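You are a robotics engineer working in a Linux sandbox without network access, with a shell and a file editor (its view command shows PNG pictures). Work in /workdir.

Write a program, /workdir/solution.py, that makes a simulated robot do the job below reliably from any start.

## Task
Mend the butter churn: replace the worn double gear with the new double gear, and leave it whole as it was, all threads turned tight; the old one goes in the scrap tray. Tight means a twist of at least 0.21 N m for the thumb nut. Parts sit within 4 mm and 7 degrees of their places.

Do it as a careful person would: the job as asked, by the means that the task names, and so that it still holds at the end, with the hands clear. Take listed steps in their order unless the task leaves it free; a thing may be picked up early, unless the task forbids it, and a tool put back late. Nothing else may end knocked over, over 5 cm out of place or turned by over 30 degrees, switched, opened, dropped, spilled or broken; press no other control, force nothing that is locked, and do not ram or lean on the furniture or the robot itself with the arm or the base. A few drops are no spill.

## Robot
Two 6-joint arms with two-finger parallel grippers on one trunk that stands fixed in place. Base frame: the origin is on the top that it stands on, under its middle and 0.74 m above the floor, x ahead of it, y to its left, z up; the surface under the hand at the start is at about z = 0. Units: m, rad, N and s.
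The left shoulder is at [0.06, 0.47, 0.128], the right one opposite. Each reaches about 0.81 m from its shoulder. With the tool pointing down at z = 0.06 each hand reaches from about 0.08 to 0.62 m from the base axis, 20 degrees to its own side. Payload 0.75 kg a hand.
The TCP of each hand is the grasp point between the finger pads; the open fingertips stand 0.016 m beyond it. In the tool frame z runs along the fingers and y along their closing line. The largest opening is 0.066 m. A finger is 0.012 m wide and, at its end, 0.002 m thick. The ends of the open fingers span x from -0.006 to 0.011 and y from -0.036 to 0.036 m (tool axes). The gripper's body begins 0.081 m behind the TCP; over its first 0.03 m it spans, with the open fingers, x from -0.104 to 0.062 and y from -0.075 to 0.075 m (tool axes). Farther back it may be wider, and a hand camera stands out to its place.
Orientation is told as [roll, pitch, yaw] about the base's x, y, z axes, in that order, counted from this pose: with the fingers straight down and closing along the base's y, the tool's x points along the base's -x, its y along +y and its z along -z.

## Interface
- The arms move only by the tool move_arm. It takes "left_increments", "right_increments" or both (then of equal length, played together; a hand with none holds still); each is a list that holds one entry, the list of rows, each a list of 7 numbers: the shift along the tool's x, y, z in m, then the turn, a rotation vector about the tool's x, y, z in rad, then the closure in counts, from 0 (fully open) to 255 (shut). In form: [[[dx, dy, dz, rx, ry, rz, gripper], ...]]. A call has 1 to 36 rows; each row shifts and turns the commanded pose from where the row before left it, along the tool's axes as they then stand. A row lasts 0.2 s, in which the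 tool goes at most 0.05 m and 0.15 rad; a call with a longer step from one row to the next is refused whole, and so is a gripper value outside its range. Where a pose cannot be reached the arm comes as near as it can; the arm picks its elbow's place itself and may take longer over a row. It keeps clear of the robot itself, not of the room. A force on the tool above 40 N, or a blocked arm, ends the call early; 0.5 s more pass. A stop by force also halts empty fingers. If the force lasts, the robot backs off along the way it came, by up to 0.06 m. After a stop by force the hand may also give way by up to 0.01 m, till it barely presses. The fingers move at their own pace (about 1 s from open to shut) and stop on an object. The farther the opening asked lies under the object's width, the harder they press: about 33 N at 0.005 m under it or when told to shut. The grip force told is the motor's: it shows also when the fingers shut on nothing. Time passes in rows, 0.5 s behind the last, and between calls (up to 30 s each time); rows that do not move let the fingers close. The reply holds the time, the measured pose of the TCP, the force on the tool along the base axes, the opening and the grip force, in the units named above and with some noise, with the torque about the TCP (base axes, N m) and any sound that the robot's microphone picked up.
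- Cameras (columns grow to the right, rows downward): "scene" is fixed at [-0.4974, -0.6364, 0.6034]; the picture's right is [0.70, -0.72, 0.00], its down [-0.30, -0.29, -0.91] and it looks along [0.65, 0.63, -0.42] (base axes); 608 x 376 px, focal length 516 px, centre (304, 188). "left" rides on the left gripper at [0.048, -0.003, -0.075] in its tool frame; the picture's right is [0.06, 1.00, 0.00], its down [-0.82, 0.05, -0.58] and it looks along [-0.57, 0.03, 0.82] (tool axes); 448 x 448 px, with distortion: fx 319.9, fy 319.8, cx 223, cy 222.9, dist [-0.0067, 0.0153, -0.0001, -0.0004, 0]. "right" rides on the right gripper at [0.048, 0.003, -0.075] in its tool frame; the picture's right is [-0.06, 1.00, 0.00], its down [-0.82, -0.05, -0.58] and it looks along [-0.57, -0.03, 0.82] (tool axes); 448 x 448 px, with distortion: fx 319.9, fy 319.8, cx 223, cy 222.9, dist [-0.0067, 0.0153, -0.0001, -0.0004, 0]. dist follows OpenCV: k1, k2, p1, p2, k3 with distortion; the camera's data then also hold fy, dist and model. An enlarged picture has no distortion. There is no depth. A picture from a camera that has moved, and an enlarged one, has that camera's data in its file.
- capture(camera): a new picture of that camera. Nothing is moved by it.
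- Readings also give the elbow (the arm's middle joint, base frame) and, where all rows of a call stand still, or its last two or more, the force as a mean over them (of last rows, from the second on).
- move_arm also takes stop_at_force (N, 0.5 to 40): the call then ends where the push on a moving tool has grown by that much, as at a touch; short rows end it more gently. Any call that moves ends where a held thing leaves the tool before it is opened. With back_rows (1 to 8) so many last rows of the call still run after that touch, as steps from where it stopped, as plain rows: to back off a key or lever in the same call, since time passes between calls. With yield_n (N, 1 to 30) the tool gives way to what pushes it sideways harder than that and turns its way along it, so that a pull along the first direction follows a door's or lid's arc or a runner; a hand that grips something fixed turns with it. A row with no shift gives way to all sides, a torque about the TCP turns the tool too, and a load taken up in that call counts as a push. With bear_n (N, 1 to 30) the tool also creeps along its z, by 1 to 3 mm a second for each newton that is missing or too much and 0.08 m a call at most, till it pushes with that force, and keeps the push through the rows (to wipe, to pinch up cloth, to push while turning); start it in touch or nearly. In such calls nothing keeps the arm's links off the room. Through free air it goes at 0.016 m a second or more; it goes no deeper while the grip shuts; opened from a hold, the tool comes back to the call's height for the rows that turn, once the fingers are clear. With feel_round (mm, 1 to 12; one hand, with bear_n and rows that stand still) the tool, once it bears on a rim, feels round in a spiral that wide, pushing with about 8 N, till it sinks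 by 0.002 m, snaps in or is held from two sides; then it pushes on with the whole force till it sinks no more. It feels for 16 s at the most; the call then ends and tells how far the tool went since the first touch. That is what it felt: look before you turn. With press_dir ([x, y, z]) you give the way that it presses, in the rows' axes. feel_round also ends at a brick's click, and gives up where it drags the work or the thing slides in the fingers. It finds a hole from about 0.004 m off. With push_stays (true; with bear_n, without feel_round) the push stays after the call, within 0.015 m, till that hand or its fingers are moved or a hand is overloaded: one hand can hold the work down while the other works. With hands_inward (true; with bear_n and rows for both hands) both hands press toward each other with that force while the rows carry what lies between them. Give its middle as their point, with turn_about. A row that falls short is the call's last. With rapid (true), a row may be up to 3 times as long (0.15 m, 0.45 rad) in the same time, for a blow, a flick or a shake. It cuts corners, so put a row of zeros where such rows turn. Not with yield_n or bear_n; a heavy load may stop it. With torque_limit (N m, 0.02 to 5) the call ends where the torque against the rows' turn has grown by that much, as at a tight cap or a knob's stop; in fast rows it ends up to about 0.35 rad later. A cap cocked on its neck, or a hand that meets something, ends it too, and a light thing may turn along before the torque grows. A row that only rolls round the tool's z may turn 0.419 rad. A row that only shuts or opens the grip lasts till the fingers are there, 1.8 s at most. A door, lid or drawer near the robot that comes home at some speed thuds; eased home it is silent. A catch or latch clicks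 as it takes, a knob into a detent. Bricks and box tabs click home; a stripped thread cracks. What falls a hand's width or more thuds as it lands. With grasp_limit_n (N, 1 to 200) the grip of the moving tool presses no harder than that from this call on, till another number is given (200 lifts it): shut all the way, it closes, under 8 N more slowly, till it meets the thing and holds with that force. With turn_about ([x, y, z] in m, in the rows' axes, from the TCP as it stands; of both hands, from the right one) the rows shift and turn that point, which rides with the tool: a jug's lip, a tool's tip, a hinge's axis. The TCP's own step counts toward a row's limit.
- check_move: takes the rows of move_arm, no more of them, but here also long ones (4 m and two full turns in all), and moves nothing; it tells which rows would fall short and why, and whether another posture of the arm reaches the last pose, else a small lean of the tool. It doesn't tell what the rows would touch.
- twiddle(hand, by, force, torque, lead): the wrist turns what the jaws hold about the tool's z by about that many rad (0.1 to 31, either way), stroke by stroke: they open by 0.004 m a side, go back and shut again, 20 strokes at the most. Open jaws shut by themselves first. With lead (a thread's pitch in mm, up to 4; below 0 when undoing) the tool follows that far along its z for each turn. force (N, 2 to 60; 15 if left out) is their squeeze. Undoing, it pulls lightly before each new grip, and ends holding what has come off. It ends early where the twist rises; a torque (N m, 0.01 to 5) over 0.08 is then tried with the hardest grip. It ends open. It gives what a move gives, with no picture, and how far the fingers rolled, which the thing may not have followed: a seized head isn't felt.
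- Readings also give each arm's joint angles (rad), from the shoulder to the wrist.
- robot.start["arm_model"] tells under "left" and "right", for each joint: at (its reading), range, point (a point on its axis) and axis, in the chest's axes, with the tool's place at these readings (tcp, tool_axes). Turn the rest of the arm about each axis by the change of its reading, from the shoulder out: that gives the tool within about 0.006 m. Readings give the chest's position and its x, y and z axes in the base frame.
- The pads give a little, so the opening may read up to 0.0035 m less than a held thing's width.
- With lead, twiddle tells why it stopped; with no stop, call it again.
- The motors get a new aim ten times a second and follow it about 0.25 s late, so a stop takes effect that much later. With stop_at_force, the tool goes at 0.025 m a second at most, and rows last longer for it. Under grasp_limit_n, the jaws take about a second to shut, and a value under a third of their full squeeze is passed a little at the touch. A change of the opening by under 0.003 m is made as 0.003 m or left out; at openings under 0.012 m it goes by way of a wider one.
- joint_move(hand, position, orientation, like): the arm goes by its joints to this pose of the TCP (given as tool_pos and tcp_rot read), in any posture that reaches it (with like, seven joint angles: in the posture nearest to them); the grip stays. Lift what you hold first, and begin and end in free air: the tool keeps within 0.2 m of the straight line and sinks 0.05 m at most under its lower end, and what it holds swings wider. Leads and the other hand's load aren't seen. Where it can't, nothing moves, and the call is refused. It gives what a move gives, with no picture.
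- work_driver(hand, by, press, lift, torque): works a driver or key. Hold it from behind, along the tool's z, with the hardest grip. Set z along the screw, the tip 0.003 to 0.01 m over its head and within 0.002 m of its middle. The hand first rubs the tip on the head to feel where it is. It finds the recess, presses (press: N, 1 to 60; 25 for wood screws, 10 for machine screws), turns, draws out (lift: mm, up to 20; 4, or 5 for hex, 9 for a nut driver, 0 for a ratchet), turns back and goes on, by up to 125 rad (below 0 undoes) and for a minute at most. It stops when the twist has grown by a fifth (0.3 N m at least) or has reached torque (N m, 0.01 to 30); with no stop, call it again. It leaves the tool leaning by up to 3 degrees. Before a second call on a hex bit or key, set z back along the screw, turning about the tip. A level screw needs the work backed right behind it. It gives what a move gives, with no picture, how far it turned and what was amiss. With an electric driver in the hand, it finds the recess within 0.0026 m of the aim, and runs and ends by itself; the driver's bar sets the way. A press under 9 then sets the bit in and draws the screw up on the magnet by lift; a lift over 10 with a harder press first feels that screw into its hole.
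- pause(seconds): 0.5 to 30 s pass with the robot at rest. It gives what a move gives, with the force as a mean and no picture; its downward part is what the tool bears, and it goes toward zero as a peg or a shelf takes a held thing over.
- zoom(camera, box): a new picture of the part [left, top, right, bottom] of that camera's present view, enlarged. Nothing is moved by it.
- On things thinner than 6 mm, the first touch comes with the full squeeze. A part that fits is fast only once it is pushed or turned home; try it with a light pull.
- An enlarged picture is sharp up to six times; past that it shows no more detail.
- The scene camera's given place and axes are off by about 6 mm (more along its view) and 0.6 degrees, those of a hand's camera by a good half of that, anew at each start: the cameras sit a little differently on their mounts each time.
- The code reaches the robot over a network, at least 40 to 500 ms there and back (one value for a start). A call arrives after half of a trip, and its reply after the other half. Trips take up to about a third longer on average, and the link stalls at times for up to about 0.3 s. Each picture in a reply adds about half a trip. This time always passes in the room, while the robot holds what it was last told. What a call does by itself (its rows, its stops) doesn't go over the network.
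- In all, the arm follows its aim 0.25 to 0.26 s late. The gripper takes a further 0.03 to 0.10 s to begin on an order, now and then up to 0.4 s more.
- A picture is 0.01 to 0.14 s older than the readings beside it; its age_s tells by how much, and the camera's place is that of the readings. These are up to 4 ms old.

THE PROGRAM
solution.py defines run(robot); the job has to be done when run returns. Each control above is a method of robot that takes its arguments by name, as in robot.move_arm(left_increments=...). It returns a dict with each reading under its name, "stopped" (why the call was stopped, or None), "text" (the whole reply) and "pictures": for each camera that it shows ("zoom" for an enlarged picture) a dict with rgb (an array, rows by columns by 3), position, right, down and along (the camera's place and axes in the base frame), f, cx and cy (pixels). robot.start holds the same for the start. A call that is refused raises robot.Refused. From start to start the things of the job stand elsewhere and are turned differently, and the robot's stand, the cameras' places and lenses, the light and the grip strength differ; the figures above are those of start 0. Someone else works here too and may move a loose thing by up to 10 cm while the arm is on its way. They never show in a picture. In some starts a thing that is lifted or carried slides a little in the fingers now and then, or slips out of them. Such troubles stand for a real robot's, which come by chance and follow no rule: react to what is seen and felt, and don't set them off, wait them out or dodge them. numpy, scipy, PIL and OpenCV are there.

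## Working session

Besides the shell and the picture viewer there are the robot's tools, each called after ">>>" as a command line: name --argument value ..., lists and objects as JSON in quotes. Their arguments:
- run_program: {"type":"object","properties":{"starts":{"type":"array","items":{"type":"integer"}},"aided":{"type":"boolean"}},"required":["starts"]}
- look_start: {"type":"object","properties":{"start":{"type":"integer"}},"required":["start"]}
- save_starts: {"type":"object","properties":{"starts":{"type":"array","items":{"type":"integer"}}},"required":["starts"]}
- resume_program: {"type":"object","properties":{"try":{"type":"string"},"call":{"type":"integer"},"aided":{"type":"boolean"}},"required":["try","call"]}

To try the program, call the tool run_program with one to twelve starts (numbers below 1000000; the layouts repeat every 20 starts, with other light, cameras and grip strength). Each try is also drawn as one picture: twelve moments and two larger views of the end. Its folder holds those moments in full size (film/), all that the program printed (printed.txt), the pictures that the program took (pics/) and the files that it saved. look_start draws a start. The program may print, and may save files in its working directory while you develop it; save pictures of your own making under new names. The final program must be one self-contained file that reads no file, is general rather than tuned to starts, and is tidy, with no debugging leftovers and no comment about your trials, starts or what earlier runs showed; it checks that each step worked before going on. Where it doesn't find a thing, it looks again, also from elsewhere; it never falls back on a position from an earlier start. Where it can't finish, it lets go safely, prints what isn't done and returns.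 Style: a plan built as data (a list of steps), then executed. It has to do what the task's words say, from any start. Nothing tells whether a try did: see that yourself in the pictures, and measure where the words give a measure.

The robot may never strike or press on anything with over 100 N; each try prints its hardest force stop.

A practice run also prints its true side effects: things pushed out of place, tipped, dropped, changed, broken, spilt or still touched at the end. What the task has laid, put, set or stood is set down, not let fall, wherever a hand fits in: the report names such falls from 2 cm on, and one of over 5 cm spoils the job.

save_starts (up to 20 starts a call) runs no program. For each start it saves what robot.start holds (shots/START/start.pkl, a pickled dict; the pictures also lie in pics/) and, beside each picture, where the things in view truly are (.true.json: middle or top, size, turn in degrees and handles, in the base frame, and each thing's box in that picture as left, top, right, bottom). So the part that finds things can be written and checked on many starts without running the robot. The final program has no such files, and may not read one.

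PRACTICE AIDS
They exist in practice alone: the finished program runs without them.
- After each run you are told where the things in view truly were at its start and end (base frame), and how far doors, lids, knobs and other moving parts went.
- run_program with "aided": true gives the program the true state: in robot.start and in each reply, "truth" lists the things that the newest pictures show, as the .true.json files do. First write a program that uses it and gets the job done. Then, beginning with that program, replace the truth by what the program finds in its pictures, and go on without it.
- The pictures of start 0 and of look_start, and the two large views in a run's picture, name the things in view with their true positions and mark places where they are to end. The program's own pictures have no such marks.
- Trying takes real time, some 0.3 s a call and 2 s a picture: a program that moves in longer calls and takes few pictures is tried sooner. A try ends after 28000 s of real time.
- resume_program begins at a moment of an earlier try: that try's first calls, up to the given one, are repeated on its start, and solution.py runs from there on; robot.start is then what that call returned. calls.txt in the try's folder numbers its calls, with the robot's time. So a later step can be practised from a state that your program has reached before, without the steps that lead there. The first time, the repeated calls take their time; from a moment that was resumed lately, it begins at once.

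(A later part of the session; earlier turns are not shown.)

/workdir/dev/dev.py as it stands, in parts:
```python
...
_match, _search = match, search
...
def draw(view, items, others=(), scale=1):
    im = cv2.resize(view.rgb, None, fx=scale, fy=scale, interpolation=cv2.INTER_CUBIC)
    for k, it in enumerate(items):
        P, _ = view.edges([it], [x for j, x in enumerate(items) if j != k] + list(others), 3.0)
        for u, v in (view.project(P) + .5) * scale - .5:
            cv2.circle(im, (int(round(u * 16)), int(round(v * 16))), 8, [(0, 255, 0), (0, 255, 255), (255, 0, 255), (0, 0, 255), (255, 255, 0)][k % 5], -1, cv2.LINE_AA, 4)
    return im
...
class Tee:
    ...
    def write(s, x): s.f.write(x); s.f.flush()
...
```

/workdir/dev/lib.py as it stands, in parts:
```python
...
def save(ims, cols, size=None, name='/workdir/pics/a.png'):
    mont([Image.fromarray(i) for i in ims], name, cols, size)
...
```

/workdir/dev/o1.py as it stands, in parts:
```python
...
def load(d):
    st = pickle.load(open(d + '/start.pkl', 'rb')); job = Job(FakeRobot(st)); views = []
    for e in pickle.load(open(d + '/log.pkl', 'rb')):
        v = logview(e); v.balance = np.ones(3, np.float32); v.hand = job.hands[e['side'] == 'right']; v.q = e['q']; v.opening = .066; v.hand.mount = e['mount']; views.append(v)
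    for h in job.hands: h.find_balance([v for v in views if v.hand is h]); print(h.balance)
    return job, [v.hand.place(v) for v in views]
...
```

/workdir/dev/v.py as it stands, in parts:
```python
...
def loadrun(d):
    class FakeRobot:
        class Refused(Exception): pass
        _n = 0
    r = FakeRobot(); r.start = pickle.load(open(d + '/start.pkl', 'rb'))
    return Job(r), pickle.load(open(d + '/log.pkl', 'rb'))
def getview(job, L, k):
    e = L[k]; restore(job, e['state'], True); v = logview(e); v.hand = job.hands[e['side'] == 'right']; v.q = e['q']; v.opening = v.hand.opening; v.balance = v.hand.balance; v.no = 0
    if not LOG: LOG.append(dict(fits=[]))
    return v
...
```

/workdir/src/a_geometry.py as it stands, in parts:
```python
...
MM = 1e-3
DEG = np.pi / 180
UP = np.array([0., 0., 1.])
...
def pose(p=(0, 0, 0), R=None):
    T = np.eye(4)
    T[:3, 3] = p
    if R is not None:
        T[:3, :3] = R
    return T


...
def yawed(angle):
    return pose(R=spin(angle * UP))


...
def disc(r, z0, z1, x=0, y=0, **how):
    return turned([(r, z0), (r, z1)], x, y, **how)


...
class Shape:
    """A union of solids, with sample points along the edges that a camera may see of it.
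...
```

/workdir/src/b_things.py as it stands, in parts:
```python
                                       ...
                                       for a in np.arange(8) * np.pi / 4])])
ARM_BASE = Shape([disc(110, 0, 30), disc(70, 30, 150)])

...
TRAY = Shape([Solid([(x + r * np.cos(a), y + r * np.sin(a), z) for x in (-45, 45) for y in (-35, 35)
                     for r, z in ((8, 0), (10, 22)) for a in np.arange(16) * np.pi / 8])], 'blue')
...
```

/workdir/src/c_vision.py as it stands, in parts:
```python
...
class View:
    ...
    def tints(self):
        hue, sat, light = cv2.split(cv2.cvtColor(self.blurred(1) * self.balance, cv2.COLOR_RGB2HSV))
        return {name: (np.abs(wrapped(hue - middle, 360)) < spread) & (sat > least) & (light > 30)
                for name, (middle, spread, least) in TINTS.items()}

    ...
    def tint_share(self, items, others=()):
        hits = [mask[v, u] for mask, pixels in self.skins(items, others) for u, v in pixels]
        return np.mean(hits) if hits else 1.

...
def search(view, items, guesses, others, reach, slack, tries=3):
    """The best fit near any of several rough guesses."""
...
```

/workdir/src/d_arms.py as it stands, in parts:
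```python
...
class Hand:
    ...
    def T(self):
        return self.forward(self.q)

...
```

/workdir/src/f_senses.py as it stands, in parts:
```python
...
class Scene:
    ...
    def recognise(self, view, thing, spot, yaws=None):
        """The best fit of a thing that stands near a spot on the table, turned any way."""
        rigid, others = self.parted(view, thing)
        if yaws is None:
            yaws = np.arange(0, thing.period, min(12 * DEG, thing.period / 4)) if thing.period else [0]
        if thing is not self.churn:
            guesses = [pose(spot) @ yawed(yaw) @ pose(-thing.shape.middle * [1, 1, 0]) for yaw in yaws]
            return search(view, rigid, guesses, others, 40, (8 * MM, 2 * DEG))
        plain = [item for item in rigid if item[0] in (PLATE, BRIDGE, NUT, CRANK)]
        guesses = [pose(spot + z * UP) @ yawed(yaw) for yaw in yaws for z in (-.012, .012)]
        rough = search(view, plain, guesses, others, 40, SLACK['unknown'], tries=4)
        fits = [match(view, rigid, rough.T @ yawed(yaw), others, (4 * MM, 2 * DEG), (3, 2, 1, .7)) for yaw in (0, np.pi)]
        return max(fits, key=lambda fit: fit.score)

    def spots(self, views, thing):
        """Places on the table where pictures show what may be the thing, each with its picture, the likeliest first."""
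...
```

```bash
cd /workdir; cat dev/dev.py dev/lib.py dev/v.py dev/mk.sh dev/o1.py dev/lay.py; ls runs shots | head -80
```

```text
# ================================================================ DEV
import pickle, time, os, sys, traceback
from PIL import Image
np.set_printoptions(precision=2, suppress=True, linewidth=200)
LOG, MOVES, DEV = [], [], dict(step='', job=None)
def dump(): pickle.dump(LOG, open('log.pkl', 'wb')); pickle.dump(MOVES, open('moves.pkl', 'wb'))
def notes(r): return [l for l in r['text'].split('\n') if not l.startswith(('left_', 'right_', 'chest', 'clock', 'truth')) and 'joints allow' not in l]
def truth(r, name): return [x for x in r.get('truth', []) if x['name'] == name]
def mmdeg(d): return np.r_[d[:3] * 1e3, np.degrees(d[3:])]
def caller(k=2):
    f = sys._getframe(k); names = []
    while f and len(names) < 3 and f.f_code.co_name not in ('carry_out', 'run2'):
        if not f.f_code.co_name.startswith(('_', '<')) and f.f_code.co_name not in ('follow',): names.append(f.f_code.co_name)
        f = f.f_back
    return '<'.join(names)
_send = Hand.send
def _logged(self, rows, **how):
    e = dict(side=self.side, q0=self.q.copy(), aim=self.aim.copy(), sag=self.sag.copy(), rows=np.array(rows), how=how, bias=self.bias.copy(), who=caller(), step=DEV['step'])
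    ok = _send(self, rows, **how); r = self.reply
    e.update(q=self.q.copy(), ok=ok, t=r['clock'], F=self.reading('contact_force'), M=self.reading('moment'), w=self.opening); MOVES.append(e)
    miss = mmdeg(gap(self.T, DEV.pop('goal'))) if 'goal' in DEV else ''
    n = ' | '.join(x[:110] for x in notes(r) if not x.startswith('stops so far')).replace('the force on the tool changed by as much as was asked; the commanded pose now lie', 'F')
    print('    %s #%d t%.0f %s p' % (self.side[0], self.robot._n, r['clock'], e['who']), self.T[:3, 3] * 1e3, 'r%.2f' % self.q[5], 'miss', miss, 'F', e['F'], 'Mz %.2f w%.1f' % (e['M'][2], self.opening * 1e3), n)
    return ok
Hand.send = _logged
_follow = Hand.follow
def _f(self, path, *a, **k):
    DEV['goal'] = self.forward(path[-1]); return _follow(self, path, *a, **k)
Hand.follow = _f
def state(job):
    nm = lambda on: None if on is None else getattr(on, 'name', None) or on.side
    return dict(hands=[{k: copy(getattr(h, k)) for k in ('bias', 'mount', 'balance', 'aim', 'sag', 'closure', 'q', 'opening')} for h in job.hands],
                things={n: (nm(t.on), copy(t.place)) for n, t in job.things.items()}, room={k: getattr(job.room, k).copy() for k in ('bare', 'table', 'strange')}, busy=nm(job.busy))
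def restore(job, s, pose_too=False):
    by = lambda n: None if n is None else job.things.get(n) or job.hands[n == 'right']
    for h, d in zip(job.hands, s['hands']):
        for k, v in d.items():
            if pose_too or k not in ('q', 'opening'): setattr(h, k, copy(v))
    for n, (on, place) in s['things'].items():
        job.things[n].on, job.things[n].place = by(on), copy(place)
    for k, v in s.get('room', {}).items(): setattr(job.room, k, v.copy())
    job.busy = by(s['busy'])
_look = Hand.look
def _l(self):
    v = _look(self); v.no = len(LOG); s = state(DEV['job']); s.pop('room')
    LOG.append(dict(tag=DEV['step'], who=caller(), side=self.side, rgb=v.rgb, T=v.T, focal=v.focal, centre=v.centre, lens=v.lens, fingers=[T for _, T in v.fingers], q=v.q, state=s, fits=[], call=self.robot._n))
    return v
Hand.look = _l
_see = Scene.see
def _s(self, view, thing):
    before = thing.T.copy(); DEV['fits'] = []; ok = _see(self, view, thing)
    print('  see[%d]' % view.no, thing.name, ok, ' '.join('%.2f/%d' % (m.score, m.count) for m in DEV['fits']), 'change', mmdeg(gap(thing.T, before, PLATE.middle if thing is self.churn else (0, 0, 0))),
          *(('place', mmdeg(gap(thing.place, getattr(thing, 'seat', np.eye(4))))) if thing.on is self.churn else ('tilt %.1f z %.1f' % (tilt_of(thing.T) / DEG, thing.T[2, 3] * 1e3),)))
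    LOG[view.no]['fits'].append((thing.name, thing.T.copy(), ok)); return ok
Scene.see = _s
_match, _search = match, search
def match(*a, **k):
    m = _match(*a, **k)
    if not DEV.get('in'): DEV.setdefault('fits', []).append(m)
    return m
def search(*a, **k):
    DEV['in'] = True; m = _search(*a, **k); DEV['in'] = False; DEV.setdefault('fits', []).append(m); return m
_rec = Scene.recognise
def _r(self, view, thing, spot, yaws=None):
    DEV['fits'] = []; f = _rec(self, view, thing, spot, yaws)
    print('  recognise[%d]' % view.no, thing.name, spot * 1e3, ' '.join('%.2f/%d' % (m.score, m.count) for m in DEV['fits']), f.T[:3, 3] * 1e3, 'yaw %.1f tilt %.1f' % (yaw_of(f.T) / DEG, tilt_of(f.T) / DEG))
    LOG[view.no]['fits'].append((thing.name, f.T.copy(), f.score > SURE)); return f
Scene.recognise = _r
def draw(view, items, others=(), scale=1):
    im = cv2.resize(view.rgb, None, fx=scale, fy=scale, interpolation=cv2.INTER_CUBIC)
    for k, it in enumerate(items):
        P, _ = view.edges([it], [x for j, x in enumerate(items) if j != k] + list(others), 3.0)
        for u, v in (view.project(P) + .5) * scale - .5:
            cv2.circle(im, (int(round(u * 16)), int(round(v * 16))), 8, [(0, 255, 0), (0, 255, 255), (255, 0, 255), (0, 0, 255), (255, 255, 0)][k % 5], -1, cv2.LINE_AA, 4)
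    return im
_Job_init = Job.__init__
def _ji(self, robot):
    _Job_init(self, robot); DEV['job'] = self
    if RESUME:
        restore(self, pickle.load(open(RESUME, 'rb')))
Job.__init__ = _ji
_carry = carry_out
def carry_out(job, *step):
    DEV['step'] = ' '.join(step); t = time.time(); c = time.process_time(); n = job.hands[0].robot._n
    pickle.dump(state(job), open('state_%04d.pkl' % n, 'wb'))
    print('==', DEV['step'], 'from call', n)
    ok = _carry(job, *step); print('   done', ok, 'real %.0f cpu %.0f' % (time.time() - t, time.process_time() - c))
    if step[0] == 'look_round': print('bias', *[np.r_[np.degrees(h.bias[:6]), mmdeg(h.bias[6:])] for h in job.hands], *[(n, t.T[:3, 3] * 1e3, round(yaw_of(t.T) / DEG)) for n, t in job.things.items() if t.on is None and t.place is not None], sep='\n   ')
    pickle.dump(state(job), open('state_%04d.pkl' % job.hands[0].robot._n, 'wb')); dump(); return ok
RESUME = None
_run = run
class Tee:
    def __init__(s, f): s.f = f
    def write(s, x): s.f.write(x); s.f.flush()
    def flush(s): pass
def run(robot):
    sys.stdout = Tee(open('out.txt', 'w'))
    if RESUME: robot.start = dict(robot.start, pictures=pickle.load(open(os.path.dirname(RESUME) + '/start.pkl', 'rb'))['pictures'])
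    pickle.dump(dict(robot.start), open('start.pkl', 'wb'))
    try: _run(robot)
    except Exception: traceback.print_exc(file=sys.stdout); raise
    finally:
        dump(); sys.stdout = sys.__stdout__
        print(''.join(l for l in open('out.txt') if not l.startswith((' ', '==', 'bias')))[-900:])
import sys, pickle, glob, json, os, time
_src = ''.join(open(f).read() for f in sorted(glob.glob('/workdir/src/[a-z]_*.py')))
exec(compile(_src + open('/workdir/dev/dev.py').read(), 'all', 'exec'))
sys.path.insert(0, '/workdir/dev')
from mont import mont
def logview(e):
    v = View.__new__(View); v.rgb = e['rgb']; v.size = np.array(v.rgb.shape[1::-1]); v.T = e['T'].copy(); v.focal = e['focal']; v.centre = e['centre']; v.lens = e['lens']
    v.tone = np.sqrt(cv2.GaussianBlur(v.rgb.astype(np.float32), (0, 0), 0.7) + 8)
    v.fingers = [(FINGERS[s], T) for s, T in zip(FINGERS, e['fingers'])]
    return v
def save(ims, cols, size=None, name='/workdir/pics/a.png'):
    mont([Image.fromarray(i) for i in ims], name, cols, size)
def fileview(f):
    j = json.load(open(f[:-4] + '.json')); j['rgb'] = np.array(Image.open(f).convert('RGB')); v = View(j); v.fingers = []; return v
"""usage: v.py rundir cols size idx... : montage of logged views with fits drawn (idx may be a:b)"""
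exec(open('/workdir/dev/lib.py').read())
def loadrun(d):
    class FakeRobot:
        class Refused(Exception): pass
        _n = 0
    r = FakeRobot(); r.start = pickle.load(open(d + '/start.pkl', 'rb'))
    return Job(r), pickle.load(open(d + '/log.pkl', 'rb'))
def getview(job, L, k):
    e = L[k]; restore(job, e['state'], True); v = logview(e); v.hand = job.hands[e['side'] == 'right']; v.q = e['q']; v.opening = v.hand.opening; v.balance = v.hand.balance; v.no = 0
    if not LOG: LOG.append(dict(fits=[]))
    return v
def mapim(room, items=()):
    im = np.zeros(room.bare.shape + (3,), np.uint8); im[room.table] = 70; im[room.bare] = 200; im[room.strange] = (im[room.strange] * .4 + [150, 0, 0]).astype(np.uint8)
    im = cv2.resize(im, None, fx=5, fy=5, interpolation=cv2.INTER_NEAREST)
    for shape, T in list(items) + room.body:
        for p in apply(T, shape.dots): cv2.circle(im, tuple(int(x) for x in ((p - room.CORNER) / CELL * 5 + 2)[[1, 0]]), 1, (0, 0, 255), -1)
    return im[::-1, ::-1].copy()
if __name__ == '__main__':
    job, L = loadrun(sys.argv[1]); ims = []
    idx = [k for a in sys.argv[4:] for k in (range(*map(int, a.split(':'))) if ':' in a else [int(a)]) if k < len(L)]
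    for k in idx:
        v = getview(job, L, k); items = []
        for name, T, ok in L[k]['fits']:
            t = job.things[name]; t.put(T, t.on)
        seen = {m.name: m for name, T, ok in L[k]['fits'] for m in job.group(job.things[name])}
        sc = 2 if int(sys.argv[3]) > 448 else 1
        im = draw(v, [m.item for m in seen.values()] + (job.room.body if os.environ.get('BODY') else []), v.fingers, sc) if not os.environ.get('RAW') else v.rgb.copy()
        cv2.putText(im, '%d %s' % (k, L[k]['tag']), (4, 20 * sc), 0, .6 * sc, (255, 255, 0), 2); ims.append(im)
    save(ims, int(sys.argv[2]), int(sys.argv[3]))
#!/bin/sh
cd /workdir && cat src/[a-z]_*.py dev/dev.py dev/$1.py > solution.py && python3 -c "import solution; solution.run"
exec(open('/workdir/dev/lib.py').read())
class FakeRobot:
    class Refused(Exception): pass
    def __init__(s, start): s.start = start
def load(d):
    st = pickle.load(open(d + '/start.pkl', 'rb')); job = Job(FakeRobot(st)); views = []
    for e in pickle.load(open(d + '/log.pkl', 'rb')):
        v = logview(e); v.balance = np.ones(3, np.float32); v.hand = job.hands[e['side'] == 'right']; v.q = e['q']; v.opening = .066; v.hand.mount = e['mount']; views.append(v)
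    for h in job.hands: h.find_balance([v for v in views if v.hand is h]); print(h.balance)
    return job, [v.hand.place(v) for v in views]
def mapim(room, items=()):
    im = np.zeros(room.bare.shape + (3,), np.uint8); im[room.table] = 70; im[room.bare] = 200; im[room.strange] = (im[room.strange] * .4 + [150, 0, 0]).astype(np.uint8)
    im = cv2.resize(im, None, fx=5, fy=5, interpolation=cv2.INTER_NEAREST)
    for shape, T in list(items) + room.body:
        for p in apply(T, shape.dots): cv2.circle(im, tuple(int(x) for x in ((p - room.CORNER) / CELL * 5 + 2)[[1, 0]]), 1, (0, 0, 255), -1)
    return im[::-1, ::-1].copy()
if __name__ == '__main__':
    ims = []; maps = []
    for s in (1, 21, 5, 12):
        job, views = load(f'runs/018_start{s}')
        rec = _rec
        def logged(self, view, thing, spot, yaws=None):
            t = time.time(); f = rec(self, view, thing, spot, yaws); print('  rec', view.hand.side, views.index(view), spot, '%.2f' % f.score, f.count, f.T[:3, 3] * 1e3, yaw_of(f.T) / DEG, tilt_of(f.T) / DEG, '%.1fs' % (time.time() - t))
            ims.append(draw(view, [(sh, f.T @ p) for sh, p in self.parted(view, thing)[0]], view.fingers)); return f
        job.recognise = logged.__get__(job)
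        job.find_churn(views); job.room.chart(views, job.items()); maps.append(mapim(job.room, job.items()))
        print('tray', [np.round(p, 2) for p, _ in job.spots(views, job.tray)])
        print('gear', [np.round(p, 2) for p, _ in job.spots(views, job.things['new gear'])[:6]])
    save(ims, 4, 400); save(maps, 2, None, '/workdir/pics/b.png')
import json, glob, pickle, numpy as np
L={}
for s in range(20):
    things={}
    for f in glob.glob(f'/workdir/shots/{s}/pics/*.true.json'):
        d=json.load(open(f)); d=d if isinstance(d,list) else d.get('things',d)
        for x in d:
            if 'centre' in x: things[(x['name'],tuple(x['centre']))]=x
    L[s]=list(things.values())
    st=pickle.load(open(f'/workdir/shots/{s}/start.pkl','rb'))
    skip=('churn jar','churn paddle','gear plate','crank gear','gear bridge','churn crank','crank cap','thumb nut','worn double gear','crank collar','window gable','door gable','gingerbread wall')
    print(s, ' | '.join('%s %.3f %.3f y%d'%(x['name'],x['centre'][0],x['centre'][1],x['yaw']) for x in sorted(L[s],key=lambda x:x['name']) if x['name'] not in skip), '| L',np.round(st['left_tool_pos'],2),'R',np.round(st['right_tool_pos'],2), np.round(st['chest position'],3))
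pickle.dump(L,open('/workdir/dev/layouts.pkl','wb'))
runs:
002_start1
003_start17
004_start17
005_start8
006_start16
007_start17
008_start16
008_start4
009_start17
010_start10
010_start13
010_start19
010_start2
011_start2
012_start2
013_start2
014_start2
014_start22
015_start2
015_start6
016_start2
016_start6
017_start24
017_start8
018_start1
018_start12
018_start21
018_start5
019_start5
019_start8

shots:
0
1
10
11
12
13
14
15
16
17
18
19
2
3
4
5
6
7
8
9
```

```bash
cd /workdir; grep -n 'tray' runs/019_*/out.txt; ls runs/019_start8 runs/019_start8/film; python3 - <<'E'
import json,glob
for f in glob.glob('/workdir/shots/8/pics/*.true.json'):
    d=json.load(open(f)); d=d if isinstance(d,list) else d.get('things',d)
    for x in d:
        if 'tray' in x['name']: print(f,x)
E
```

```text
runs/019_start5/out.txt:35:  recognise[20] scrap tray [258.99 196.14   0.  ] 0.96/246 [260.21 191.15  -1.33] yaw 82.6 tilt 1.3
runs/019_start5/out.txt:44:   ('scrap tray', array([260.21, 191.15,  -1.33]), 83)
runs/019_start8/out.txt:36:  recognise[20] scrap tray [ 60.23 258.02   0.  ] 0.48/121 [ 59.78 260.52  -6.39] yaw 106.3 tilt 0.2
runs/019_start8/out.txt:38:  recognise[21] scrap tray [ 56.66 251.13   0.  ] 0.62/181 [ 61.53 260.08  -4.52] yaw 105.9 tilt 1.4
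runs/019_start8/out.txt:42:  recognise[24] scrap tray [ 59.86 253.11   0.  ] 0.84/138 [ 58.72 261.63  -0.76] yaw 106.2 tilt 0.3
runs/019_start8/out.txt:51:   ('scrap tray', array([ 58.72, 261.63,  -0.76]), 106)
runs/019_start8:
calls.txt
film
film.png
log.pkl
moves.pkl
out.txt
pics
printed.txt
solution.py
start.pkl
state_0001.pkl
state_0057.pkl

runs/019_start8/film:
00_0s.png
01_6s.png
02_18s.png
03_24s.png
04_40s.png
05_49s.png
06_64s.png
07_69s.png
08_89s.png
09_97s.png
10_113s.png
11_114s.png
/workdir/shots/8/pics/000_scene.true.json {'name': 'scrap tray', 'centre': [0.056, 0.25, 0.011], 'size': [0.11, 0.09, 0.022], 'yaw': -73.0, 'tilt': 0, 'foot_top_z': [0.0, 0.022], 'box': [227, 276, 284, 316]}
/workdir/shots/8/pics/000_right.true.json {'name': 'scrap tray', 'centre': [0.056, 0.25, 0.011], 'size': [0.11, 0.09, 0.022], 'yaw': -73.0, 'tilt': 0, 'foot_top_z': [0.0, 0.022]}
/workdir/shots/8/pics/000_left.true.json {'name': 'scrap tray', 'centre': [0.056, 0.25, 0.011], 'size': [0.11, 0.09, 0.022], 'yaw': -73.0, 'tilt': 0, 'foot_top_z': [0.0, 0.022]}
```

```bash
cd /workdir; python3 - <<'E'
exec(open('dev/v.py').read().split("if __name__")[0])
ims=[]
for d,ks in (('runs/019_start8',(20,21,24)),('runs/019_start5',(20,))):
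    job,L=loadrun(d)
    for k in ks:
        v=getview(job,L,k); T=L[k]['fits'][-1][1]
        ims.append(draw(v,[(TRAY,T)],v.fingers,2))
save(ims,2,800)
E
```

```text
(no output)
```

View /workdir/pics/a.png

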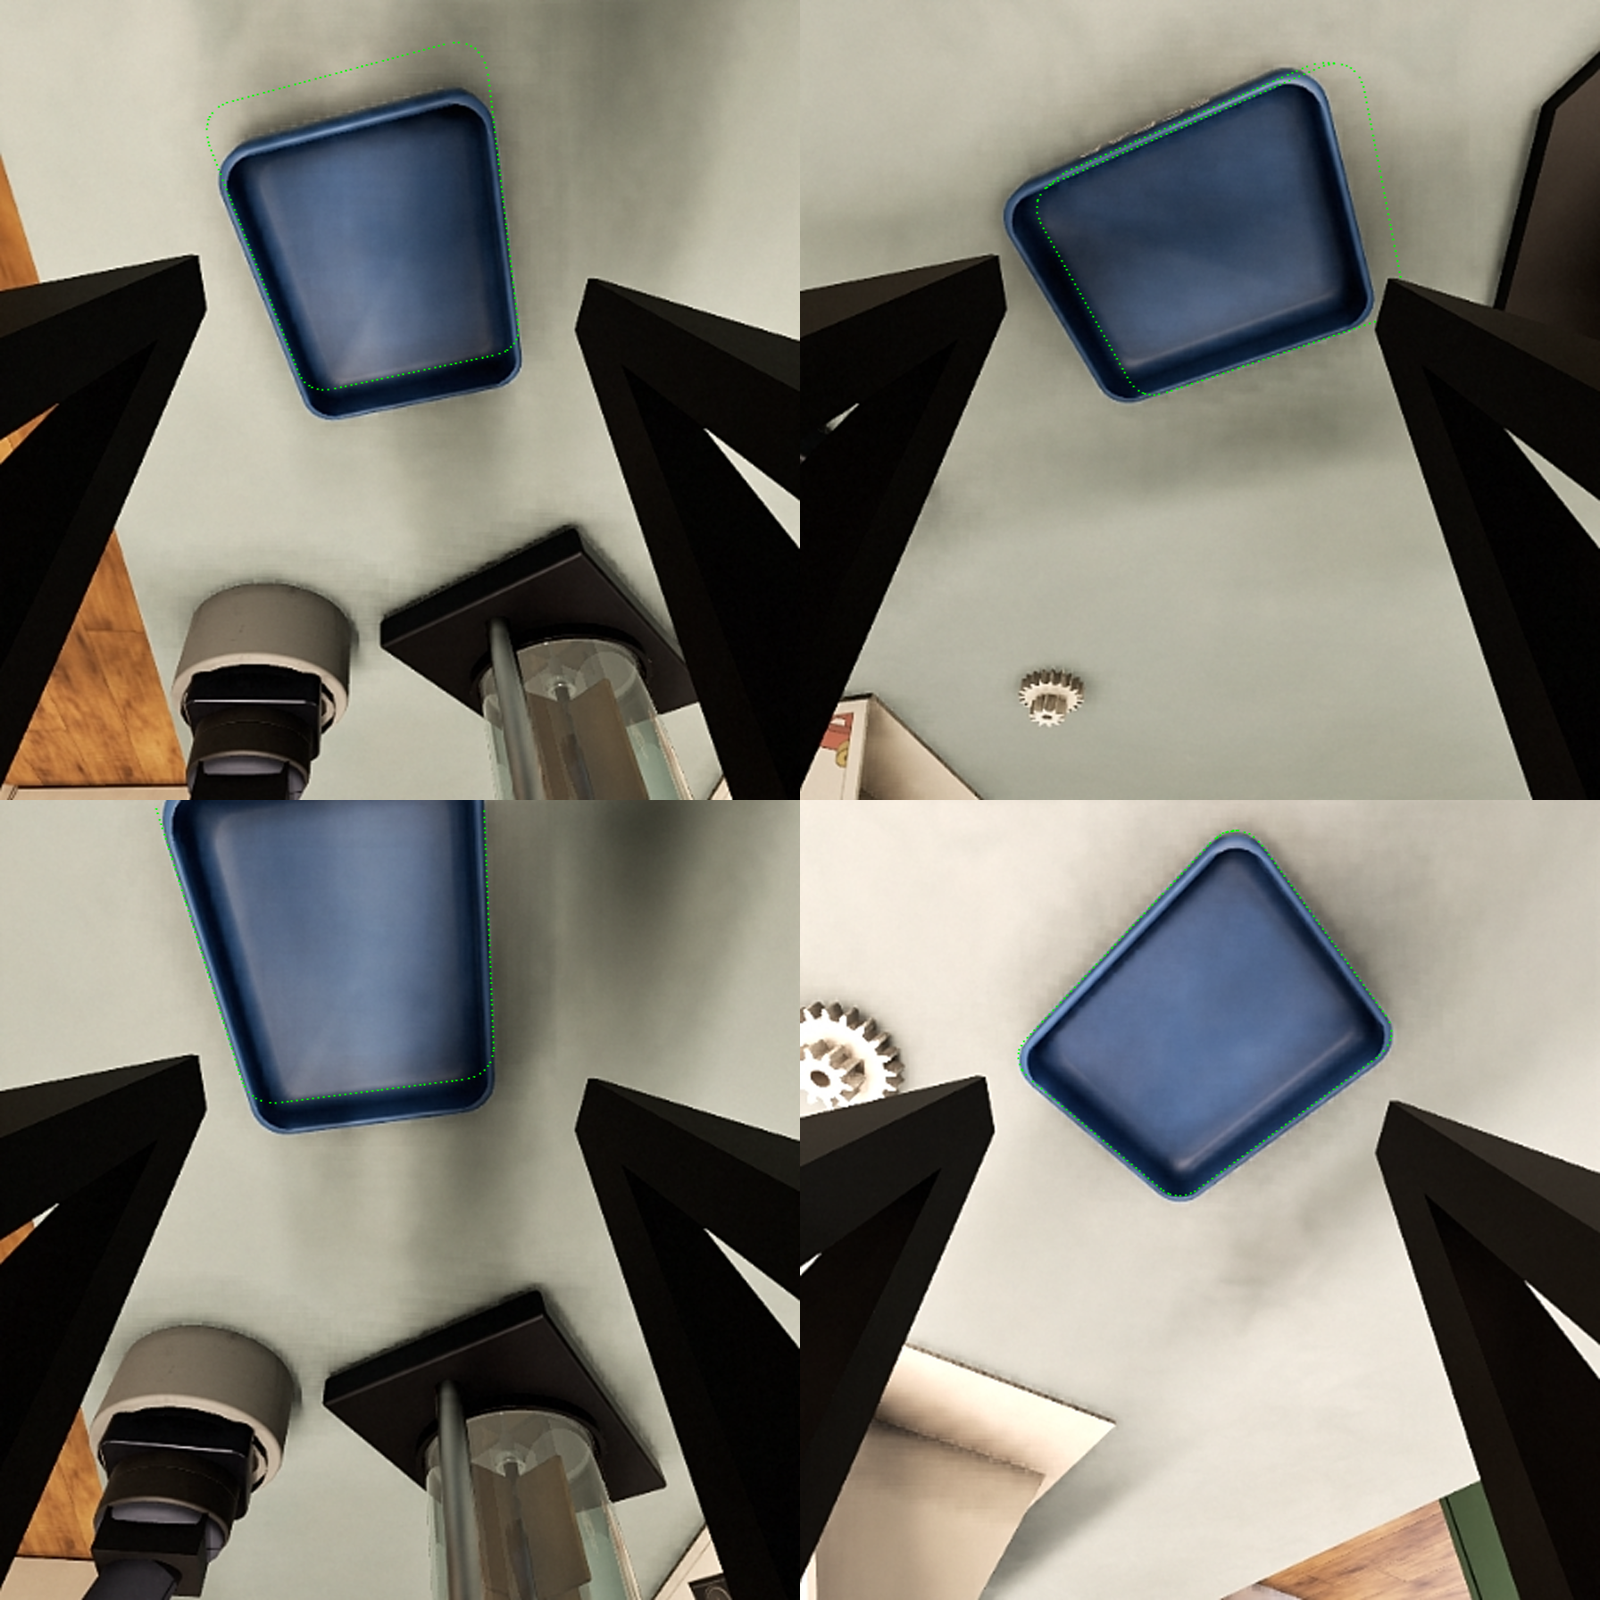

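```bash
cd /workdir; python3 - <<'E'
exec(open('dev/v.py').read().split("if __name__")[0])
ims=[]
for d,ks in (('runs/019_start8',(20,21,24)),('runs/019_start5',(20,))):
    job,L=loadrun(d)
    for k in ks:
        v=getview(job,L,k); T=L[k]['fits'][-1][1]
        ims.append(np.dstack([v.tints['blue']*255]*3).astype(np.uint8))
        print(len(TRAY.skin), v.balance)
        if 'start8' in d:
            G=pose([.056,.25,0])@yawed(107*DEG)
            m=_match(v,[(TRAY,pose())],G,v.fingers,(8*MM,2*DEG),(3,2,2,1,.7)); print(m.score,m.T[:3,3]*1e3, v.tint_share([(TRAY,m.T)],v.fingers), v.tint_share([(TRAY,T)],v.fingers))
            ims.append(draw(v,[(TRAY,m.T)],v.fingers,1))
save(ims,4,400)
E
```

```text
96 [0.96 0.97 1.08]
0.9696969696969697 [ 63.89 245.59  -6.41] 0.9791666666666666 0.6354166666666666
96 [0.96 0.97 1.08]
0.7692307692307693 [ 62.78 248.54  -2.86] 0.96875 0.7362637362637363
96 [0.96 0.97 1.08]
0.98125 [ 62.39 248.52  -1.2 ] 1.0 0.828125
96 [0.96 0.99 1.05]
```

View /workdir/pics/a.png

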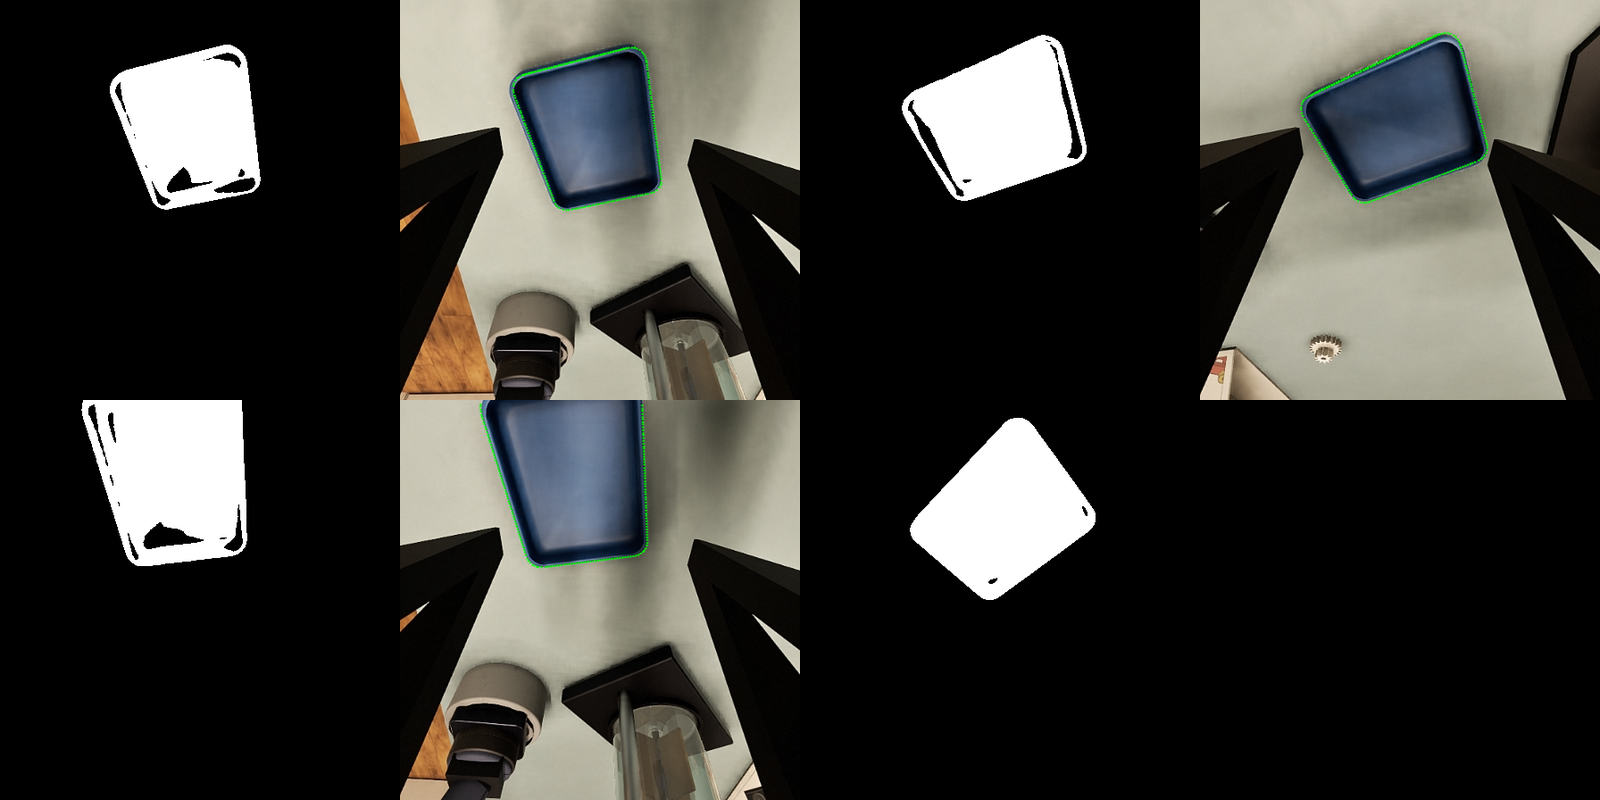

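```bash
cd /workdir; python3 - <<'E'
import re
p='src/f_senses.py'; s=open(p).read()
s=s.replace("""            guesses = [pose(spot) @ yawed(yaw) @ pose(-thing.shape.middle * [1, 1, 0]) for yaw in yaws]
            return search(view, rigid, guesses, others, 40, (8 * MM, 2 * DEG))
""","""            guesses = [pose(spot + z * UP) @ yawed(yaw) @ pose(-thing.shape.middle * [1, 1, 0])
                       for yaw in yaws for z in (-.007, 0, .007)]
            return search(view, rigid, guesses, others, 40, (8 * MM, 2 * DEG), tries=5)
""")
open(p,'w').write(s)
p='src/b_things.py'; s=open(p).read()
s=s.replace("Shape([disc(110, 0, 30), disc(70, 30, 150)])","Shape([disc(125, 0, 30), disc(70, 30, 150)])")
open(p,'w').write(s)
E
python3 - <<'E'
exec(open('/workdir/dev/v.py').read().split("if __name__")[0])
ims=[]
for d,ks in (('runs/019_start8',(20,21,24)),('runs/019_start5',(20,))):
    job,L=loadrun('/workdir/'+d)
    for k in ks:
        v=getview(job,L,k); job.tray.place=None
        t=time.time(); sp=job.spots([v],job.tray)[0][0]
        f=job.recognise(v,job.tray,sp); print(time.time()-t)
E
```

```text
  recognise[0] scrap tray [ 60.23 258.02   0.  ] 0.92/223 [ 63.94 245.94  -7.13] yaw 106.1 tilt 1.7
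0.6813006401062012
  recognise[0] scrap tray [ 56.66 251.13   0.  ] 0.93/249 [ 64.65 250.2   -5.28] yaw 106.1 tilt 1.0
0.7148098945617676
  recognise[0] scrap tray [ 59.86 253.11   0.  ] 0.84/139 [ 58.66 261.59  -0.86] yaw 106.1 tilt 0.3
0.6538987159729004
  recognise[0] scrap tray [258.99 196.14   0.  ] 0.97/192 [260.76 190.81  -2.31] yaw 82.6 tilt 0.4
0.7011616230010986
```

View /workdir/runs/019_start5/film/11_86s.png

```text
The path /workdir/runs/019_start5/film/11_86s.png does not exist. Please provide a valid path.
```

```bash
cd /workdir; ls runs/019_start5/film; ls start0/pics
```

```text
00_0s.png
01_6s.png
02_12s.png
03_25s.png
04_34s.png
05_39s.png
06_46s.png
07_54s.png
08_60s.png
09_80s.png
10_85s.png
11_85s.png
000_left.json
000_left.png
000_right.json
000_right.png
000_scene.json
000_scene.png
```

```bash
cd /workdir; sh dev/mk.sh p1
```

```text
(no output)
```

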